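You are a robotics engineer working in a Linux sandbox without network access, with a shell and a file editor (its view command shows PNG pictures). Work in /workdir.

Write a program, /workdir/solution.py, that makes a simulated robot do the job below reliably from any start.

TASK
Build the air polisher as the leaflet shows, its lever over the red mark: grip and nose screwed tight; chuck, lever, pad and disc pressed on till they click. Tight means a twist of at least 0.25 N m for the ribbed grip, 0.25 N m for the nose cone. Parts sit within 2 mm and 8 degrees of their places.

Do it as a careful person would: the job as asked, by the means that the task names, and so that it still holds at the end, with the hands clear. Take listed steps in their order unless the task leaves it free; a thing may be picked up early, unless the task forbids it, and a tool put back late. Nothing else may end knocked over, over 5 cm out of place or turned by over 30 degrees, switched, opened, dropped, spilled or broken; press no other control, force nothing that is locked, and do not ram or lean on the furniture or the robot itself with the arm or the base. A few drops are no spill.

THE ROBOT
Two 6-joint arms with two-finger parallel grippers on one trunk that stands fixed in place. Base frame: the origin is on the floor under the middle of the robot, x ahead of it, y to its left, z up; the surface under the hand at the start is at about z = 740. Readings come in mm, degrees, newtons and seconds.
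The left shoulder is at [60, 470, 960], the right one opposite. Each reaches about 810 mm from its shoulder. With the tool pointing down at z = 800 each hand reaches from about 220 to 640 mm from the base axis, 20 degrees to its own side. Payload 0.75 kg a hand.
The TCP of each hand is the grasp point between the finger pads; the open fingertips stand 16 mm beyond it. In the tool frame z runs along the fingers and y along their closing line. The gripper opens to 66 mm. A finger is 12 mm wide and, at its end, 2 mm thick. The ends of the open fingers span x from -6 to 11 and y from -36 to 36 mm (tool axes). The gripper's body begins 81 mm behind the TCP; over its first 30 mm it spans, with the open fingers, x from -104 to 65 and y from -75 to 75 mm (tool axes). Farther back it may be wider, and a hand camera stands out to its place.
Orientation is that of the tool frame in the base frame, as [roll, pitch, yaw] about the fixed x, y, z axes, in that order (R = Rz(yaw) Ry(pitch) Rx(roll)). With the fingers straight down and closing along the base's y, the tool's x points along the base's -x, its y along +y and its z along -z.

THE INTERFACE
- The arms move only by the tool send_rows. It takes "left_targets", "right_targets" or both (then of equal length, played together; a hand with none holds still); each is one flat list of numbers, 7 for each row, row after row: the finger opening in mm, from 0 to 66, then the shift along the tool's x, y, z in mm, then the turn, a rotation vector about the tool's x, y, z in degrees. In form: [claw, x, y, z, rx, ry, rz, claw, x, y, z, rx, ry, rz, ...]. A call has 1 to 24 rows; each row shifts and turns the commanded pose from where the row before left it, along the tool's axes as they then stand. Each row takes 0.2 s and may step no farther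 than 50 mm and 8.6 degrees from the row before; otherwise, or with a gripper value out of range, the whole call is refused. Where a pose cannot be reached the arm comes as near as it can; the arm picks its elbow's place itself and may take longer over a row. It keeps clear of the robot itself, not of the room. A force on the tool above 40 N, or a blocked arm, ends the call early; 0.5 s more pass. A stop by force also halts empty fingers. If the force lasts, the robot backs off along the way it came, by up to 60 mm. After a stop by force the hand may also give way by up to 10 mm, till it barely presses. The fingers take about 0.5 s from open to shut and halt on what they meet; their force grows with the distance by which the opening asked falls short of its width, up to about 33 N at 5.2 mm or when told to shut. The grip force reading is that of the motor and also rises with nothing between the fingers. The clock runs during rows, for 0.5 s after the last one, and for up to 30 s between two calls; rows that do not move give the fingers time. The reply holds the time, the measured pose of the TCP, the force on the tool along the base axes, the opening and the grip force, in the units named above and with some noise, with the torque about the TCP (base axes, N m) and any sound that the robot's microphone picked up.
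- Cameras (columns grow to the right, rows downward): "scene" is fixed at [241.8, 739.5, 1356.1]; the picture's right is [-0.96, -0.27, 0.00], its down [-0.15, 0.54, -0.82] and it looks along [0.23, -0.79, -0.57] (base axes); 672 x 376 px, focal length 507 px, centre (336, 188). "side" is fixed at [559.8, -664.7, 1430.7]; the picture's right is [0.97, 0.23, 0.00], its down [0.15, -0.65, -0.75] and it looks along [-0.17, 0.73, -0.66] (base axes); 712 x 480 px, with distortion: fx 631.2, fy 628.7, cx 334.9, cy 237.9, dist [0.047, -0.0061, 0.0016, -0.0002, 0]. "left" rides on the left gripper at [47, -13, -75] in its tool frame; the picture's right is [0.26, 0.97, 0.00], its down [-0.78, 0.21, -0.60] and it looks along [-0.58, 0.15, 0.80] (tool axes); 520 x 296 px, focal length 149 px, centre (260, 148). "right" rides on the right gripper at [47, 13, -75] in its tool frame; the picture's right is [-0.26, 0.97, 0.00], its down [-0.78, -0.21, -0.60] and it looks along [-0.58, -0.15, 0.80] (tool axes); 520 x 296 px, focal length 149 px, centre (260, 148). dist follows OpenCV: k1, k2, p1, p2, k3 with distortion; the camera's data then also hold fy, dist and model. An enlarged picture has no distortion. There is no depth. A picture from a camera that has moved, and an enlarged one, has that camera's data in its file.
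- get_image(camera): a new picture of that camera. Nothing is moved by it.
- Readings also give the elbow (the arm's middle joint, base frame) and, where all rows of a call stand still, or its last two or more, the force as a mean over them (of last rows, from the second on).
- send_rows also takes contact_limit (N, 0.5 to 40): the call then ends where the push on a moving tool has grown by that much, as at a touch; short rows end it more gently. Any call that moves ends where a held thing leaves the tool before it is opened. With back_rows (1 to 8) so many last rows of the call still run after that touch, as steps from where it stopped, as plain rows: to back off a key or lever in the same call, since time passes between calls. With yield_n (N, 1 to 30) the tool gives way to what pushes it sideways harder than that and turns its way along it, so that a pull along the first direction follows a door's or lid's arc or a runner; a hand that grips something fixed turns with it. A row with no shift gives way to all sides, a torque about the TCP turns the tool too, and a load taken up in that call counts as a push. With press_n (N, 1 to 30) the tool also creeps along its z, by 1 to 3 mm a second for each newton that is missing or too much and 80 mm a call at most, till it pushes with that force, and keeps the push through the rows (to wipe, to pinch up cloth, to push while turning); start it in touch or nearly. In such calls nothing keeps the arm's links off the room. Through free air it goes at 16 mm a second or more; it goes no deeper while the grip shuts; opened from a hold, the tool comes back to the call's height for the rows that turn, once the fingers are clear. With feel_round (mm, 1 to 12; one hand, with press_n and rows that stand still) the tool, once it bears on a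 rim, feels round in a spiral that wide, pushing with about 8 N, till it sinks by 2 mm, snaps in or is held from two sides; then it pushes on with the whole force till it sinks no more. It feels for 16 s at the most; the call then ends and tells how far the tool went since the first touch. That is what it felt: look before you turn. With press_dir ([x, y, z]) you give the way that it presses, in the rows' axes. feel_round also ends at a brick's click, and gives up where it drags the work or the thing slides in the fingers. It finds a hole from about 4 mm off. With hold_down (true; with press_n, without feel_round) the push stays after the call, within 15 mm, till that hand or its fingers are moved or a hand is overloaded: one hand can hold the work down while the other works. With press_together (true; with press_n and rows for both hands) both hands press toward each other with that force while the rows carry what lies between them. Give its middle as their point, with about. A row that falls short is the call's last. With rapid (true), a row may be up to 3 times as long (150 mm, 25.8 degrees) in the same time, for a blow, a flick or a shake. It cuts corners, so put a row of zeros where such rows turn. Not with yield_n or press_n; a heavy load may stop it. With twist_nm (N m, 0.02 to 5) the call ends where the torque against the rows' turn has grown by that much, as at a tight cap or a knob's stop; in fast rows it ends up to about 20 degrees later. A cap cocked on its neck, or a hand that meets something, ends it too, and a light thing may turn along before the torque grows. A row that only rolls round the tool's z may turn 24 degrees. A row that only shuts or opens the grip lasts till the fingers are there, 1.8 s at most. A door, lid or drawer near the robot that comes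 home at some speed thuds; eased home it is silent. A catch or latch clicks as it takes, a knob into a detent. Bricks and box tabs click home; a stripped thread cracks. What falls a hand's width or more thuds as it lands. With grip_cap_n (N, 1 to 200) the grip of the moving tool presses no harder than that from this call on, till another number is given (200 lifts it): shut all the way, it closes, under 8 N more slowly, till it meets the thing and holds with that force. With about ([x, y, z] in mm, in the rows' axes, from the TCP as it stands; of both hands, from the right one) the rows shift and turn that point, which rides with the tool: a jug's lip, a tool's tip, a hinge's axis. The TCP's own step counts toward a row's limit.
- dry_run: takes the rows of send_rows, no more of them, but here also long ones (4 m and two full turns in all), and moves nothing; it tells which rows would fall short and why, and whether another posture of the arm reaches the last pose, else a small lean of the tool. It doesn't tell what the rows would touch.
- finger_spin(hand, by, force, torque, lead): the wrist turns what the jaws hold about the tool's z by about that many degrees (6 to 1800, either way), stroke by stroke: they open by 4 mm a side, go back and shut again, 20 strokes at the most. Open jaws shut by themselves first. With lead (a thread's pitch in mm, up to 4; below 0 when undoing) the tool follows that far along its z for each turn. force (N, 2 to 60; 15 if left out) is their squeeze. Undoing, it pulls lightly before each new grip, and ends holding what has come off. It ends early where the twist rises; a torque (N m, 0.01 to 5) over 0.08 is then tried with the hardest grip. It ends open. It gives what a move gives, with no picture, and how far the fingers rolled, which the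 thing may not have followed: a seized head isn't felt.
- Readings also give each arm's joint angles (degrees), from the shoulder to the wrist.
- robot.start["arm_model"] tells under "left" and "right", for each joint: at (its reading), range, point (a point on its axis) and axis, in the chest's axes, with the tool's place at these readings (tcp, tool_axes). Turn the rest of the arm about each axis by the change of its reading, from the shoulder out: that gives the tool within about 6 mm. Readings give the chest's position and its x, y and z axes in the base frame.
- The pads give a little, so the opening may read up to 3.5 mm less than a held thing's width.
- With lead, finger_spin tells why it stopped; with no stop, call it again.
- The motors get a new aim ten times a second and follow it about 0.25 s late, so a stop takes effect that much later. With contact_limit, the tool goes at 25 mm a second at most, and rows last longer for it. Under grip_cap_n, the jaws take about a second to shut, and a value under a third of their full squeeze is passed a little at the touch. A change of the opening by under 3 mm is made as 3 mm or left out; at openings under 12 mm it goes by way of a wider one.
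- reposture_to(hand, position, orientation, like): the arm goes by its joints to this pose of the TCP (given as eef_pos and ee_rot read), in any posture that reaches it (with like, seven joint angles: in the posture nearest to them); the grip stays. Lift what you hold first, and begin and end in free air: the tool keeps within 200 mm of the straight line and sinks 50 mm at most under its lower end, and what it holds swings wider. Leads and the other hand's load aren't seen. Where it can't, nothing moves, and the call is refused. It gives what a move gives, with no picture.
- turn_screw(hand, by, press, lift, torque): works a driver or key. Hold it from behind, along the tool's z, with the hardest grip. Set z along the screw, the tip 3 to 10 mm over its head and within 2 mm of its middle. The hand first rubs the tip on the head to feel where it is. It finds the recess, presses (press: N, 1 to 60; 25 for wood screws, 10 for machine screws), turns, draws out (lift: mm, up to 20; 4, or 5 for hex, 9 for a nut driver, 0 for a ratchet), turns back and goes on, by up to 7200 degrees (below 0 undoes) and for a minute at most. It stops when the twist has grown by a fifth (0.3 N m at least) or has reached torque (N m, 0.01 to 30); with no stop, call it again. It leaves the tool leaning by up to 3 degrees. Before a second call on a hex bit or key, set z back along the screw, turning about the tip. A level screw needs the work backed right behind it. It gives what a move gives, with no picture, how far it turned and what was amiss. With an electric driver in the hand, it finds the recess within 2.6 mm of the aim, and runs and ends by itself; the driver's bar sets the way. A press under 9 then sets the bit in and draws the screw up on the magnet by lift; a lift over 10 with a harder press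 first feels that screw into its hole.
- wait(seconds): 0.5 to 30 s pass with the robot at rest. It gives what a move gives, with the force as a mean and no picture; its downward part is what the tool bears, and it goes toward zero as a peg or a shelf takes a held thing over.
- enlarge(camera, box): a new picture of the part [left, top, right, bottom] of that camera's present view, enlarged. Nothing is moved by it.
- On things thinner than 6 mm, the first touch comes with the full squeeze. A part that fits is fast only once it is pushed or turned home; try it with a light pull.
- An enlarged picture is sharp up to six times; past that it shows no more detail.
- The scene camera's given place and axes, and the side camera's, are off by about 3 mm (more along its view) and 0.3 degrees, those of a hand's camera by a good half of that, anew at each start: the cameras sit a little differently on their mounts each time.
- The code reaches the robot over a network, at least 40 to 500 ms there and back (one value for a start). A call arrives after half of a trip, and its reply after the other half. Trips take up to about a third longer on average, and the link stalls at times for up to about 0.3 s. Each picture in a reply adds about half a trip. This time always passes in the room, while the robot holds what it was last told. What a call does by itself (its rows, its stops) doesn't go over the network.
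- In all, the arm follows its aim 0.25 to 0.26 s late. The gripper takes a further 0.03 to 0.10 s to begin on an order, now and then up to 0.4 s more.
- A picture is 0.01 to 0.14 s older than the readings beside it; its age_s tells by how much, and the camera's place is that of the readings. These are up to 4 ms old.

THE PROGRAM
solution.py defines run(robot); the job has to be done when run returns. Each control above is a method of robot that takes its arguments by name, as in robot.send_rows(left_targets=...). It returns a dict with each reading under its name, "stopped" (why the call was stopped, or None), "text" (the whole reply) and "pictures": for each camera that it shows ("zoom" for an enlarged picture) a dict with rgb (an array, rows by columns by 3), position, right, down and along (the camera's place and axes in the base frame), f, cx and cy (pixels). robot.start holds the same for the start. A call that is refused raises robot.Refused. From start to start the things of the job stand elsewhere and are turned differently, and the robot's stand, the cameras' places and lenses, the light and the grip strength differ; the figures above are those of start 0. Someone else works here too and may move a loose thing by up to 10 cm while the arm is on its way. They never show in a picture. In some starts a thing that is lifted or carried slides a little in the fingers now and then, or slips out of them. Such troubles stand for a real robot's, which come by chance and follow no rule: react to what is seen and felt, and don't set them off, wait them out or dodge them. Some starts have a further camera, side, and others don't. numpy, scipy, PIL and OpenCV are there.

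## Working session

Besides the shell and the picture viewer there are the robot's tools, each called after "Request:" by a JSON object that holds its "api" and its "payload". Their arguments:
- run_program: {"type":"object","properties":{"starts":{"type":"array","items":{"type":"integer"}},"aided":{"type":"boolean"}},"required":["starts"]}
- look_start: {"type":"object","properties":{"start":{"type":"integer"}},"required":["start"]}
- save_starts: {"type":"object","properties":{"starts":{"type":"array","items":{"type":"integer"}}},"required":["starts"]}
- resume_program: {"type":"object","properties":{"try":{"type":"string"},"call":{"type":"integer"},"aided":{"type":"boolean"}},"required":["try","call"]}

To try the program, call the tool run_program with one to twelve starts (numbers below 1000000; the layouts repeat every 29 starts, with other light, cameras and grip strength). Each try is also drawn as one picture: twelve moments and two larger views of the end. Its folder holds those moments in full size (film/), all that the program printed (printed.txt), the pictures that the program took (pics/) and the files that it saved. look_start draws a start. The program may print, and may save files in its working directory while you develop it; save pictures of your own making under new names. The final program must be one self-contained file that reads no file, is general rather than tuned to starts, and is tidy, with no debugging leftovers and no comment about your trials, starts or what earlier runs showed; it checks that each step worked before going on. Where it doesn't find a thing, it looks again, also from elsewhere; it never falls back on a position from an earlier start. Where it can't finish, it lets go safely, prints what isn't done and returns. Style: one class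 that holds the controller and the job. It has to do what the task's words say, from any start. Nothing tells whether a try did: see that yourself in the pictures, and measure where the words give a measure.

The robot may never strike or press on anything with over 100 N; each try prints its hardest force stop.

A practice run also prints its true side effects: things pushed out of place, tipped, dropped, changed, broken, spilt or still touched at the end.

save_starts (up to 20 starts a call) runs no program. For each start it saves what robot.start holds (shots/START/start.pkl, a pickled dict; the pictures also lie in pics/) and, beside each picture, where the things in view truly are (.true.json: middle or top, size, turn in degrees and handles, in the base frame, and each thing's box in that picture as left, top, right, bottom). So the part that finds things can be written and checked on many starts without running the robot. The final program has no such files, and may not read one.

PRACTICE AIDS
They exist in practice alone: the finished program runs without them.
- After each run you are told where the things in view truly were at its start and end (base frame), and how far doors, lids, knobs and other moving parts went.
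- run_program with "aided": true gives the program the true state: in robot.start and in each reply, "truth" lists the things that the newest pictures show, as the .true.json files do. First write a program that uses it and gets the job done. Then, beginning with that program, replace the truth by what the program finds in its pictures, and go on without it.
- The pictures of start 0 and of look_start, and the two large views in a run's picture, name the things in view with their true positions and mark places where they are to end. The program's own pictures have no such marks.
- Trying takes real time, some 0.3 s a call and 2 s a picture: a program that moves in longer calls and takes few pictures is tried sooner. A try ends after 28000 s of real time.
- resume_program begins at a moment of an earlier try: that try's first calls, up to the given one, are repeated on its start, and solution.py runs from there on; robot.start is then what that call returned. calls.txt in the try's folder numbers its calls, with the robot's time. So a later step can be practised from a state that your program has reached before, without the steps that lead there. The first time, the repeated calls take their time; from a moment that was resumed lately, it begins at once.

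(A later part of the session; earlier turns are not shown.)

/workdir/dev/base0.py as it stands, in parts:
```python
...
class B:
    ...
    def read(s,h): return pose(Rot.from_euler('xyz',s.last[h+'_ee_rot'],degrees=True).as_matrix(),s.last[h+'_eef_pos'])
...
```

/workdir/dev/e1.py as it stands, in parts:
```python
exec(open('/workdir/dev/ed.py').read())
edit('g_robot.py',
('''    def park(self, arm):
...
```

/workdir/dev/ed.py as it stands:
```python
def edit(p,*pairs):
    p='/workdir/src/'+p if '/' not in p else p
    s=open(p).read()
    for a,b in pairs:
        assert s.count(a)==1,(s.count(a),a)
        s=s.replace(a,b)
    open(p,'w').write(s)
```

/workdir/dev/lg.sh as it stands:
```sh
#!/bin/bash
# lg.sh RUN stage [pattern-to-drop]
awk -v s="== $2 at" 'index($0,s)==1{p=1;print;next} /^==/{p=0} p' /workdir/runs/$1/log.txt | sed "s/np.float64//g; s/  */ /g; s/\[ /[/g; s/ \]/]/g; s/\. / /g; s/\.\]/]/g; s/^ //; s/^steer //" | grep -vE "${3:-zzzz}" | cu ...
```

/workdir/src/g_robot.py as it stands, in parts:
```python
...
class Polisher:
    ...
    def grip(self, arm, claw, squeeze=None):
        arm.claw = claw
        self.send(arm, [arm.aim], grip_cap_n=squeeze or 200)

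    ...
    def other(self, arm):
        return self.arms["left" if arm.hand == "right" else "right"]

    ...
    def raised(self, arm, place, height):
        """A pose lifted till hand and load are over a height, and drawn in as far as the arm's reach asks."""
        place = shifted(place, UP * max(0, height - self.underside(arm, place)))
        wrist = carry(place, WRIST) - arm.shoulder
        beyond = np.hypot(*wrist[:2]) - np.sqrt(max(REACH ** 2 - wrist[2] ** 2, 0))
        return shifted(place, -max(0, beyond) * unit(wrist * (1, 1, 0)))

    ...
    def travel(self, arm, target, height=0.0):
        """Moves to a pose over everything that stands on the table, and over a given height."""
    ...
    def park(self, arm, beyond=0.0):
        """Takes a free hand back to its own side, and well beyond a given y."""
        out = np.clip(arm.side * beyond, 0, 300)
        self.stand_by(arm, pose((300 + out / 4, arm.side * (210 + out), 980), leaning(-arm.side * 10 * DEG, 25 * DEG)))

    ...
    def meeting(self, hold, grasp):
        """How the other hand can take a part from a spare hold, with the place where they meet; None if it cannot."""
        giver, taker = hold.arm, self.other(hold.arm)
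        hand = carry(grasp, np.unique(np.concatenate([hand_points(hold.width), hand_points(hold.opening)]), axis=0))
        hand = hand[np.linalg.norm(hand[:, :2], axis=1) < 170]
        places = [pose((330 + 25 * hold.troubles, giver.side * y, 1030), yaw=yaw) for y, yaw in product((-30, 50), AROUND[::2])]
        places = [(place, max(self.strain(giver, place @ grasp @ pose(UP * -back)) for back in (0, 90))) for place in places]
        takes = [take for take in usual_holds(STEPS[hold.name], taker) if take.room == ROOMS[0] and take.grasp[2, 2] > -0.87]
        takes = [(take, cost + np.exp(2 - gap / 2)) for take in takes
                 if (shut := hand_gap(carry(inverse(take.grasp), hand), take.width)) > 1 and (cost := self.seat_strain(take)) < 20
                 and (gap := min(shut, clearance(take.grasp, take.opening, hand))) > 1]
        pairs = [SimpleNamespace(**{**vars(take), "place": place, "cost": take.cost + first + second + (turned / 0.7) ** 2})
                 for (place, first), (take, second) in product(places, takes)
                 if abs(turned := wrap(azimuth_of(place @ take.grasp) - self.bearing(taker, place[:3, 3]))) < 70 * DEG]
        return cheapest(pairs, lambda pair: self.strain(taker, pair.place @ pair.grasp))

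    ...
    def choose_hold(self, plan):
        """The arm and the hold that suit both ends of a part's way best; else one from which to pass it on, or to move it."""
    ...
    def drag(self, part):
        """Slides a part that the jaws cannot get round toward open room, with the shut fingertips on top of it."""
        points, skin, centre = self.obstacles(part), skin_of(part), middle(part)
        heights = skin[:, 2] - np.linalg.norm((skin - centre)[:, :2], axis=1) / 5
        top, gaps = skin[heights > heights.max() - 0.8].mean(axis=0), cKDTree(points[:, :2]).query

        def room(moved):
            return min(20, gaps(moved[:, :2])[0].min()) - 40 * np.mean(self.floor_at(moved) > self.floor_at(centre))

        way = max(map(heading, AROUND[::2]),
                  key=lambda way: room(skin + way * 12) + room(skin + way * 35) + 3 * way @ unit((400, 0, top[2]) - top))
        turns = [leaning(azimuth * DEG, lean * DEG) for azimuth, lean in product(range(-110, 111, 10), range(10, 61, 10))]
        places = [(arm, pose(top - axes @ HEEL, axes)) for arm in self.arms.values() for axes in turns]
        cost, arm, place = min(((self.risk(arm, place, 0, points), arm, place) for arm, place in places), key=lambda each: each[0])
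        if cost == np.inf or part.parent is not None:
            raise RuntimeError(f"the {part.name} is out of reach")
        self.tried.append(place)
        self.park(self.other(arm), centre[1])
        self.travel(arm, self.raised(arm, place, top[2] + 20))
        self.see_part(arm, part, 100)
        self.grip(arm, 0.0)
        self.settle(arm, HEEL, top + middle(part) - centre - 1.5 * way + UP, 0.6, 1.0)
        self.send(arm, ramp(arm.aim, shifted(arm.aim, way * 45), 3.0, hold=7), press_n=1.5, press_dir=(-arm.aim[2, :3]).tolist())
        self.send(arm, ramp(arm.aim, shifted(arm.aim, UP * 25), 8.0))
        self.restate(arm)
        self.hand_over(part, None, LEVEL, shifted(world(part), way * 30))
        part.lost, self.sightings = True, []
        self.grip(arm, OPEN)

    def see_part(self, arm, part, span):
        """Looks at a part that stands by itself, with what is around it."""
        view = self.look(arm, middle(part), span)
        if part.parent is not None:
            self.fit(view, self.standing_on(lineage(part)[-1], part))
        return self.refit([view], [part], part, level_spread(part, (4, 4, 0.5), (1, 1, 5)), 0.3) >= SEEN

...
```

```bash
cd /workdir; dev/lg.sh 039_start8 "drop lever" '^guess|^fit' 200 | tail -48; echo; dev/lg.sh 039_start17 "drop pin" '^guess|^fit' 200 | grep -B12 "stopped in row 8" | head -14;  dev/lg.sh 039_start17 "drop pin" '^guess|^fit' 200 | grep -A16 "FOUND \[304"; grep -h "out of reach" runs/039*/log.txt | cut -c1-200
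```

```text
FOUND [326.3 -99 744.5] tilt 101 46s
hold left PASS cost 2.6 lean 120 az 0 world-lean 19 at [0 0 8] spot [4.9 0 13.8] room 20 3s
travel #563 r [319 -284 980] off [-1 1 -3] q [46 -17 128 -21 48 46]
travel #565 l [316 -81 793] off [0 1 -3] q [66 52 63 -4 45 7]
refit lever #566L n=97 0.52 
refit lever #568L n=122 0.64 
#569 l [0.6 0.9 2.5] -> [0.2 0.3 -0.9] F [-4.3, 9.2, 2.2]
settle 1 calls [0.23 0.28 -0.95]
#570 l [0.2 0.3 2.1] -> [0.4 -1.6 0.6] F [-3.1, 7.8, 1.9]
#571 l [0.4 -1.6 0.6] -> [-0.7 -1.1 0.2] F [-2.3, 5.9, 0.9]
#572 l [-0.7 -1.1 0.2] -> [0.8 0.2 0.3] F [0.5, 1.2, -0.2]
#573 l [0.8 0.2 0.3] -> [0.8 0.3 0.2] F [1.4, -1.8, -0.7]
settle 4 calls [0.79 0.33 0.23]
grip #574 l 0.0 11.7
#575 l [0 0 -18] -> [0.8 -2.9 5.3] F [-0.5, 1.3, -3.6]
PASS ON
travel #576 r [300 -210 980] off [-1 -1 -3] q [59 -8 119 -26 53 61]
refit lever #577L n=45 0.39 ('kept0', [10, 8]) 
travel #580 l [316 47 1036] off [1 1 1] q [80 43 89 -113 108 128]
travel #582 r [316 17 1143] off [0 2 -3] q [74 36 28 -33 96 54]
refit lever #583L n=44 0.66 #584R n=74 0.57 
refit lever #586R n=108 0.49 ('WIDE', [-9, 32]) 
#587 r [-6.5 -17.3 39.7] -> [-0.5 1.4 -20] F [3.0, 8.8, 7.8]
#588 r [-0.3 2.1 -25] -> [-2.2 1.6 -3.7] F [-2.7, -8.5, -2.8]
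#589 r [-2.4 0.9 1.3] -> [0.2 0.1 3.9] F [-3.0, -7.0, -2.6]
#590 r [0.2 0.1 3.9] -> [-0.6 0.8 3.9] F [-1.1, -4.4, -0.8]
#591 r [-0.6 0.8 3.9] -> [-0.6 1.6 -6.4] F [1.4, 4.3, 2.4]
#592 r [-0.4 2.4 -11.4] -> [0.2 -0.4 -2.5] F [-2.9, -9.0, -3.8]
settle 6 calls [-0 -1.17 2.5]
#593 r [7.7 7.3 -6.8] -> [0.5 5 -28.3] F [0.2, -2.2, -3.9]
#594 r [0.5 4.8 -28.3] -> [0.3 2.8 5.2] F [-2.6, -8.8, -3.4]
#595 r [0.1 2.1 10.2] -> [0 2.8 -19.7] F [4.0, 13.2, 5.1]
!! lever: something holds the right hand back; trying again
grip #598 r 32 32.0
grip #600 r 66.0 65.9
PASS ON
#601 stopped in row 15 (right hand): the force on the tool passed its limit at 40 N (the readings are from after the stop) (hand on the other arm); the commanded pose is now the measured one
!! lever: stopped in row 15 (right hand): the force on the tool passed its limit at 40 N (the readings are from after the stop) (hand on the other arm); the commanded pose is now the measured one; try
RESULT lever:FAIL4
#602 stopped in row 15 (left hand): the arm was blocked (hand on the other arm); the commanded pose is now the measured one
!! down: stopped in row 15 (left hand): the arm was blocked (hand on the other arm); the commanded pose is now the measured one; trying again
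travel #606 l [540 300 777] off [-1 -3 -0] q [26 38 93 -25 35 62]
#607 l [-1 -2.5 9] -> [1.9 -2.8 2.3] F [2.1, -2.2, 2.7]
#608 l [1.9 -2.8 3.8] -> [1.4 -2.4 0.3] F [1.0, -0.8, 3.0]
grip #610 l 27.7 27.7
grip #612 l 66.0 65.9
!! pin:okP2 vane 2:okP2 lever:FAIL4
!! done ['survey'] calls 612 real 1153

settle 4 calls [-0.42 -0.66 0.31]
PRESSED [41.2 -11.2 -19.7] [-8.7, 2.5, 1.8]
grip #588 l 66.0 65.9
DRAGGED to [544 215 763]
SEEK pin [544 215 763]
travel #590 l [457 261 923] off [-1 1 -2] q [28 7 113 -0 32 0]
travel #591 r [414 31 923] off [-0 -0 -1] q [55 37 65 -1 52 -1]
refit left board+22 #592L n=631 0.46 
refit left board+22 #593R n=627 0.51 
travel #610 r [300 -210 980] off [-1 1 -1] q [58 -9 119 -24 57 57]
FOUND [516.7 206.2 756.4] tilt 88 42s
DRAG [517 206 756]
#613 stopped in row 8 (left hand): the force on the tool passed its limit at 40 N (the readings are from after the stop); the commanded pose is now the measured one
!! pin: stopped in row 8 (left hand): the force on the tool passed its limit at 40 N (the readings are from after the stop); the commanded pose is now the measured one; trying again
FOUND [304.4 39.2 741.2] tilt 90 37s
hold left PASS cost 0.4 lean 90 az 0 world-lean 0 at [0 0 18] spot [2.5 0 12.8] room 20 6s
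travel #689 l [303 54 785] off [0 2 -1] q [60 39 86 -0 54 -24]
refit pin #690L n=61 0.01 ('kept0', [-8, -11]) X
SEEK pin [304 39 741]
travel #692 l [262 114 923] off [-0 -0 -1] q [61 1 122 -1 29 2]
travel #693 r [207 -165 923] off [1 -0 -1] q [64 -11 136 -1 30 -1]
refit left board+22 #694L n=873 0.48 
refit left board+22 #695R n=787 0.56 
travel #712 r [300 -210 980] off [-0 1 -1] q [58 -9 120 -24 56 57]
FOUND [240.7 86.1 744.2] tilt 87 38s
hold left PASS cost 0.1 lean 60 az -1 world-lean 27 at [0 0 18] spot [-0.4 0 12.6] room 20 4s
travel #714 l [240 98 788] off [1 0 -0] q [68 44 80 -8 82 -13]
refit pin #715L n=68 0.48 
#716 left hand out of reach, approached as far as the arm can: row 3 (row 3: the arm would meet the robot's body; short by 9.0 mm and 0.0 degrees)
!! pin: the left arm cannot go that way; trying again
grip #720 l 25.2 25.2
   #716 left hand out of reach, approached as far as the arm can: row 3 (row 3: the arm would meet the robot's body; short by 9.0 mm and 0.0 degrees)
   #721 left hand out of reach, approached as far as the arm can: row 1 (row 1: the arm would meet the robot's body; short by 7.0 mm and 1.0 degrees)
   #102 left hand out of reach, approached as far as the arm can: row 23 (row 23: joint 2 at its end (1 is at the shoulder); short by 0.0 mm and 0.0 degrees)
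```

```bash
cd /workdir; cat > /tmp/e.py <<'E'
exec(open('/workdir/dev/ed.py').read())
edit('g_robot.py',
('''        self.park(self.other(arm), centre[1])
        self.travel(arm, self.raised(arm, place, top[2] + 20))
        self.see_part(arm, part, 100)
        self.grip(arm, 0.0)
''','''        self.park(self.other(arm), centre[1])
        self.grip(arm, 0.0)
        self.travel(arm, self.raised(arm, place, top[2] + 20))
        self.see_part(arm, part, 100)
'''),
('''for back in (0, 90))) for place in places]
''','''for back in (0, 90))) for place in places
                  if giver.side * (place @ grasp)[1, 2] < 0.3]
'''))
E
python /tmp/e.py; grep -h "done \[" runs/033*/log.txt; grep -c SEEK runs/033*/log.txt; ls -la --time-style=full-iso runs/033_start*/log.txt runs/033_start*/snap_survey.pkl | awk '{print $7,$9}'; timeout 500 python dev/fall.py pin,lever,vane_1,rotor,spacer 5
```

```text
!! done ['disc'] calls 1484 real 5060
!! done ['disc'] calls 1881 real 7285
!! done ['disc'] calls 1618 real 5629
!! done ['disc'] calls 1397 real 6301
!! done ['disc'] calls 1395 real 4571
!! done ['turn vane 1'] calls 486 real 1009
runs/033_start0/log.txt:0
runs/033_start13/log.txt:4
runs/033_start16/log.txt:1
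runs/033_start2/log.txt:1
runs/033_start6/log.txt:2
runs/033_start9/log.txt:1
07:50:52.162512270 runs/033_start0/log.txt
06:27:02.371053571 runs/033_start0/snap_survey.pkl
08:27:43.426605538 runs/033_start13/log.txt
06:26:56.018299854 runs/033_start13/snap_survey.pkl
08:00:07.754535704 runs/033_start16/log.txt
06:26:53.840783190 runs/033_start16/snap_survey.pkl
08:11:19.470564036 runs/033_start2/log.txt
06:26:55.709612536 runs/033_start2/snap_survey.pkl
07:42:46.614491791 runs/033_start6/log.txt
06:27:04.235881525 runs/033_start6/snap_survey.pkl
06:43:07.750340840 runs/033_start9/log.txt
06:26:53.374561746 runs/033_start9/snap_survey.pklTraceback (most recent call last):
  File "/workdir/dev/fall.py", line 22, in <module>
    h=job.choose_hold(plan); o=h.arm.hand[0]+('%.0f'%h.cost if not h.passing else 'P%.0f'%m.cost if (m:=job.meeting(h,h.grasp)) else 'MOVE')
                               ^^^^^
AttributeError: 'NoneType' object has no attribute 'arm'
```

```bash
cd /workdir; ls; ls src dev runs | head -150; wc -l src/*; cat mk.sh
```

```text
__pycache__
dev
mk.sh
ov.sh
pics
runs
shots
solution.py
src
start0
dev:
armdata.pkl
armfit.py
base0.py
bundle.py
c1.py
c2.py
c3.py
c4.py
c5.py
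c6.py
cams.pkl
cams2.pkl
downs.py
e1.py
e2.py
e3.py
e4.py
e5.py
e6.py
e7.py
e8.py
e9.py
ed.py
fall.py
fing.py
fing2.py
fingX.pkl
fix.pkl
fix.py
fr.py
fr2.py
fr3.py
fr4.py
fx.py
hand.py
harness.py
held.py
lay.py
leaf.png
leaf.py
lever.pkl
lg.sh
lib.py
lint.py
m1.png
m2.png
meas.py
mock.py
mont.py
off.py
old
plot.py
prof.py
q17.pkl
reach.out
reach.py
rect.py
sk.py
sk1.py
sk2.py
src_034
stall.py
t1.py
t2.py
top.py
tr.py
v1.py
x1.py
x2.py
x3.py
x4.py

runs:
001_start0
003_start0
004_start0
005_start0
006_start0
007_start0
007_start1
008_start0
008_start1
009_start0
010_start0
011_start0
012_start0
013_start0
014_start0
015_start0
016_start0
017_start0
018_start0
019_start0
020_start0
021_start0
022_start0
023_start0
024_start0
025_start0
026_start0
027_start0
028_start0
029_start1
029_start10
029_start11
029_start12
029_start2
029_start3
029_start4
029_start5
029_start6
029_start7
029_start8
029_start9
030_start1
030_start10
030_start11
030_start12
030_start2
030_start3
030_start4
030_start5
030_start6
030_start7
030_start8
030_start9
031_start6
032_start1
032_start10
032_start3
032_start4
032_start6
032_start7
033_start0
033_start13
033_start16
033_start2
033_start6
033_start9
034_start1
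034_start11
034_start3
034_start4
034_start5
034_start8
035_start0
036_start11
036_start12
036_start14
   140 src/a_geom.py
   165 src/b_shapes.py
   115 src/c_parts.py
   316 src/d_sight.py
    42 src/e_chain.py
   112 src/f_plan.py
  1296 src/g_robot.py
  2186 total
#!/bin/bash
# mk.sh UNTIL [RESUME-snapshot] [extra file]
cd /workdir
cat src/[a-g]_*.py dev/harness.py > solution.py
echo "UNTIL='$1'; RESUME='${2:+/workdir/$2}'" >> solution.py
[ -n "$3" ] && cat $3 >> solution.py
python -m py_compile solution.py
[ -n "$2" ] && python -c "
import pickle; print('call',pickle.load(open('$2','rb'))[0])"
exit 0
```

```bash
cd /workdir; cat dev/fall.py; cat dev/harness.py
```

```text
exec(open('/workdir/dev/off.py').read())
names=sys.argv[1].split(','); rng=np.random.default_rng(1); N=int(sys.argv[2])
for name in names:
    name=name.replace('_',' '); plan=STEPS[name]
    for ri,rest in enumerate(resting_poses(layout(0).things[name].form,plan.flat,layout(0).things[name].kind in EVEN)):
        if round(tilt_of(rest)/DEG) in (30,60,120) or (tilt_of(rest)<.01 and name in ('rotor','pin','lever','vane 1')): continue
        out=[]; t0=time.time()
        for k in range(N):
            job=layout(int(rng.integers(20)))
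            for n in STEPS:
                prep(job,n)
                if n==name: break
                seat(job,n)
            part=job.things[name]; home=world(part)[:3,3]
            for _ in range(100):
                c=home+rng.uniform(0,0.6)*(np.array([495,0,0])-home)+rng.normal(0,35,3); c[2]=job.floor_at(c)
                P=pose(c,yaw=rng.uniform(0,6.3))@rest@pose(yaw=0 if plan.flat or name=='tail' and tilt_of(rest)<3 and tilt_of(rest)>0.1 else rng.uniform(0,6.3))
                sk=carry(P,part.form.skin); pts=np.concatenate([skin_of(t) for t in job.known(part)]); pts=pts[pts[:,2]>c[2]+1]
                if np.linalg.norm(sk[::3,None,:2]-pts[None,::2,:2],axis=2).min()>6 and len({job.floor_at(p) for p in sk[::10]})==1: break
            job.hand_over(part,None,LEVEL,P)
            try:
                h=job.choose_hold(plan); o=h.arm.hand[0]+('%.0f'%h.cost if not h.passing else 'P%.0f'%m.cost if (m:=job.meeting(h,h.grasp)) else 'MOVE')
            except RuntimeError as e:
                hs=[h for arm in job.arms.values() for h in job.off_floor(spare_holds(plan,arm,P),part)]
                h2=[h for h in hs if hand_gap(carry(inverse(h.grasp), part.form.skin), h.width + 6) > 1]
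                h3=[h for h in h2 if job.strain(h.arm,P@h.grasp)<np.inf]
                pts=pts[pts[:,2]>c[2]+2]; g=[clearance(P@h.grasp,h.opening,pts) for h in h3]; g2=[clearance(P@h.grasp,h.width+7,pts) for h in h3]
                o='X(%d %d %d gap %.0f/%.0f at %d,%d)'%(len(hs),len(h2),len(h3),max(g+[-99]),max(g2+[-99]),*c[:2])
            out.append(o)
        print(name,round(tilt_of(rest)/DEG),' '.join(out),'%.0fs'%((time.time()-t0)/N),flush=True)
# ---- development harness
import pickle, os, time, traceback, sys
np.set_printoptions(precision=2, suppress=True, linewidth=400)
class Counted:
    def __init__(s, robot, n): s.r, s.n, s.start, s.Refused = robot, n, robot.start, robot.Refused
    def __getattr__(s, k):
        f = getattr(s.r, k)
        def call(**a):
            r = f(**a); s.n += 1
            extra = [l for l in r['text'].split('\n') if not l.startswith(('time', 'left_', 'right_', 'chest', 'truth', 'stops so far', 'left joints', 'right joints'))]
            if k not in ('enlarge', 'get_image') and extra: say('   #%d' % s.n, ' | '.join(extra)[:300])
            return r
        return call
LOG = open('log.txt', 'w')
_print = print
def say(*a):
    _print(*a, file=LOG, flush=True)
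def print(*a):
    say('!!', *a)
    if 'trying again' not in str(a[0]): _print(*a)
_agreement = agreement; LAST = []
def agreement(samples):
    r = _agreement(samples); LAST[:] = [samples, r]; return r
class Dev(Polisher):
    quiet = 0
    def draw(self, view, things):
        ss = visible_edges(view, things, self.covers(view))
        if not hasattr(view, 'dev'):
            view.dev = cv2.resize(np.ascontiguousarray(view.rgb[..., ::-1]), None, fx=2, fy=2, interpolation=cv2.INTER_CUBIC)
            os.makedirs('ov', exist_ok=True)
            pickle.dump(dict(rgb=view.rgb, f=view.f, centre=view.centre, camera=world(view.camera), things={k: (t.kind, world(t)) for k, t in self.things.items()},
                         fingers=[world(f) for a in self.arms.values() for f in a.fingers], tools=[world(a.tool) for a in self.arms.values()]), open('ov/%04d.pkl' % view.n, 'wb'))
        for s in ss:
            for p, g in zip(linearise(s, [])[0], _agreement([s])):
                cv2.circle(view.dev, tuple(int(x) for x in np.rint(p * 2 + .5)), 1, (0, 255, 0) if g > .3 else (255, 0, 255), -1)
        cv2.imwrite('ov/%04d.jpg' % view.n, view.dev, [1, 88])
        a = _agreement(ss)
        return '#%d%s n=%d %.2f' % (view.n, view.hand, len(a), a.mean() if len(a) else 0)
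    def names(self, things): return ','.join(t.name for t in things) if len(things) < 3 else things[0].name + '+%d' % (len(things) - 1)
    def fit(self, view, things, *a, **k):
        r = super().fit(view, things, *a, **k)
        if not self.quiet and things: say('      fit', self.names(things), self.draw(view, things), '' if r >= SEEN else 'X %.2f' % r)
        return r
    def adopt(self, outcomes):
        b = super().adopt(outcomes); self.last = (len(outcomes), [o is b for o in outcomes].index(True), [int(o.evidence) for o in outcomes]); return b
    def refit(self, views, things, *a):
        self.quiet += 1
        try: r = super().refit(views, things, *a)
        finally: self.quiet -= 1
        say('      refit', self.names(things), *[self.draw(v, things) for v in views], '' if self.last[0] == len(views) and max(self.last[2]) - min(self.last[2]) < 4 else ('WIDE' if self.last[1] >= len(views) else 'kept%d' % self.last[1], self.last[2]), '' if r >= SEEN else 'X'); return r
    def pick_guess(self, views, root, *a, **k):
        self.quiet += 1
        try: r = super().pick_guess(views, root, *a, **k)
        finally: self.quiet -= 1
        say('      guess', root.name, *[self.draw(v, self.standing_on(root)) for v in views], self.last[1], self.last[2], 'at', middle(root).round(), 'tilt %.0f yaw %.0f' % (tilt_of(world(root)) / DEG, yaw_of(world(root)) / DEG)); return r
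    def look(self, arm, *a):
        v = super().look(arm, *a); v.n = self.robot.n; v.hand = arm.hand[0].upper(); return v
    def settle(self, arm, point, goal, *a, **k):
        n = self.robot.n; r = super().settle(arm, point, goal, *a, **k)
        say('    settle', self.robot.n - n, 'calls', carry(world(arm.tool), point) - goal); return r
    def steer(self, arm, point, goal, *a, **k):
        g = carry(world(arm.tool), point) - goal; super().steer(arm, point, goal, *a, **k)
        say('        steer #%d' % self.robot.n, arm.hand[0], g.round(1), '->', (carry(world(arm.tool), point) - goal).round(1), 'F', self.reply[arm.hand + '_wrist_force'])
    def grip(self, arm, claw, *a, **k):
        r = super().grip(arm, claw, *a, **k); say('    grip #%d' % self.robot.n, arm.hand[0], round(claw, 1), arm.width); return r
    def travel(self, arm, target, *a):
        super().travel(arm, target, *a); say('    travel #%d' % self.robot.n, arm.hand[0], target[:3, 3].round(), 'off', (world(arm.tool) - target)[:3, 3].round(), 'q', (arm.angles / DEG).round())
    def choose_hold(self, plan):
        t = time.time(); h = super().choose_hold(plan)
        if h is None: return say('   no hold')
        P = world(self.things[plan.name]) @ h.grasp
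        say('   hold', h.arm.hand, 'PASS' * h.passing, 'cost %.1f lean %.0f az %.0f world-lean %.0f' % (h.cost, 180 - tilt_of(h.grasp) / DEG, azimuth_of(h.grasp) / DEG, 180 - tilt_of(P) / DEG), 'at', h.held_at, 'spot', h.spot.round(1), 'room', h.room, '%.0fs' % (time.time() - t)); return h
    def see_held(self, arm, views):
        a = arm.held.local; super().see_held(arm, views); b = arm.held.local
        d, r = carry(b, arm.hold.held_at) - carry(a, arm.hold.held_at), turn_of(b @ inverse(a)) / DEG
        if np.abs(d).max() > 1.5 or np.abs(r).max() > 3: say('    SLID', d, r)
    def enter(self, arm, mate):
        say('   enter', mate[1]); super().enter(arm, mate); say('   in', self.height_over(arm, mate))
    def insert(self, arm, plan):
        super().insert(arm, plan); say('   down', (inverse(self.seat_of(plan)) @ world(arm.held))[:3, 3], self.reply[arm.hand + '_wrist_force'])
    def is_seated(self, plan):
        off = inverse(self.seat_of(plan)) @ world(self.things[plan.name]); r = super().is_seated(plan)
        say('  placed', plan.name, off[:3, 3], turn_of(off) / DEG, r, 'tail yaw %.1f' % (yaw_of(self.things['tail'].local) / DEG)); return r
    def is_sunk(self, *a):
        r = super().is_sunk(*a); say('  sunk', r); return r
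    def twist_on(self, arm, plan):
        r = super().twist_on(arm, plan); say('    twist #%d %.2f az %.0f' % (self.robot.n, r, azimuth_of(world(arm.tool)) / DEG), (carry(world(arm.tool), plan.spot) - carry(self.seat_of(plan), plan.held_at)).round(1), self.reply[arm.hand + '_wrist_force']); return r
    def see_lift(self, arm, plan):
        r = super().see_lift(arm, plan); say('   lift %.1f' % r); return r
    def press(self, arm, point, limit):
        a = carry(world(arm.tool), point); n = self.robot.n; super().press(arm, point, limit); say('   press', limit, self.robot.n - n, 'calls', (carry(world(arm.tool), point) - a).round(1), 'clicked', self.clicked)
    def seek(self, part):
        say('  SEEK', part.name, middle(part).round()); t = time.time(); super().seek(part); say('  FOUND', middle(part).round(1), 'tilt %.0f' % (tilt_of(world(part)) / DEG), '%.0fs' % (time.time() - t))
    def drag(self, part):
        a = middle(part); say('  DRAG', a.round()); super().drag(part); say('  DRAGGED to', middle(part).round())
    def pass_on(self, giver):
        say('  PASS ON'); r = super().pass_on(giver); say('  PASSED'); return r
def run(robot):
    t0 = time.time(); name = None
    if RESUME:
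        n, state = pickle.load(open(RESUME, 'rb')); job = Dev.__new__(Dev); job.__dict__.update(state); job.robot = Counted(robot, n)
        job.__dict__.setdefault('sightings', [])
        for t in job.things.values(): t.form = SHAPES[t.kind]
    else:
        job = Dev(Counted(robot, 0)); job.done = []
    def snap(name):
        job.done.append(name)
        pickle.dump((job.robot.n, {k: v for k, v in job.__dict__.items() if k != 'robot'}), open('snap_%s.pkl' % name.replace(' ', '_'), 'wb'))
    job.mark = None
    try:
        for name, stage in job.stages():
            name = name.replace('finding the parts', 'survey').replace('turning the slot for', 'turn')
            if UNTIL in job.done: break
            if name in job.done: continue
            say('== %s at call %d, time %.0f, real %.0f' % (name, job.robot.n, job.reply['time'], time.time() - t0))
            if not job.persist(name, stage):
                print('GAVE UP', name); break
            snap(name)
            if name == 'survey':
                say('   offsets', *[(a.offsets / DEG).round(1) for a in job.arms.values()])
                for k in ('left board', 'right board', 'fixture'): say('  ', k, world(job.things[k])[:3, 3], round(yaw_of(world(job.things[k])) / DEG, 1))
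        if AFTER: AFTER(job)
        if UNTIL == 'all': say('== withdraw at call', job.robot.n); job.persist('withdraw', job.withdraw)
    except Exception:
        print('FAILED in', name, traceback.format_exc()[-700:])
    print('done', job.done[-1:], 'calls', job.robot.n, 'real', round(time.time() - t0))
AFTER = None
```

```bash
cd /workdir; python - <<'E'
s=open('dev/fall.py').read()
s=s.replace("h=job.choose_hold(plan); o=h.arm","h=job.choose_hold(plan)\n                if h is None: raise RuntimeError\n                o=h.arm")
open('dev/fall.py','w').write(s)
E
timeout 500 python dev/fall.py pin,lever,vane_1,rotor,spacer 4
```

```text
pin 90 lP3 X(320 320 4 gap -3/-3 at 610,22) X(216 216 11 gap -3/-4 at 606,74) lP3 4s
lever 90 rP11 rP7 rP11 rMOVE 3s
lever 90 rP16 rMOVE rP9 rMOVE 8s
lever 84 X(264 264 50 gap -3/-2 at 533,-64) X(264 264 0 gap -99/-99 at 582,-161) rMOVE X(176 176 24 gap -12/-12 at 550,-74) 2s
lever 100 X(240 240 0 gap -99/-99 at 562,-45) X(192 192 22 gap -6/-6 at 587,-74) rMOVE rMOVE 4s
vane 1 90 lP6 lP5 X(56 56 2 gap -13/-13 at 535,80) rP6 1s
vane 1 90 X(92 92 11 gap -4/-3 at 546,67) lP4 lP4 lP5 2s
rotor 90 lP5 lP4 lP4 lP2 4s
rotor 102 lP2 lP3 lP7 lP3 3s
spacer 0 l1 l1 l1 l1 1s
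spacer 90 l3 lP13 l6 lMOVE 2s
```

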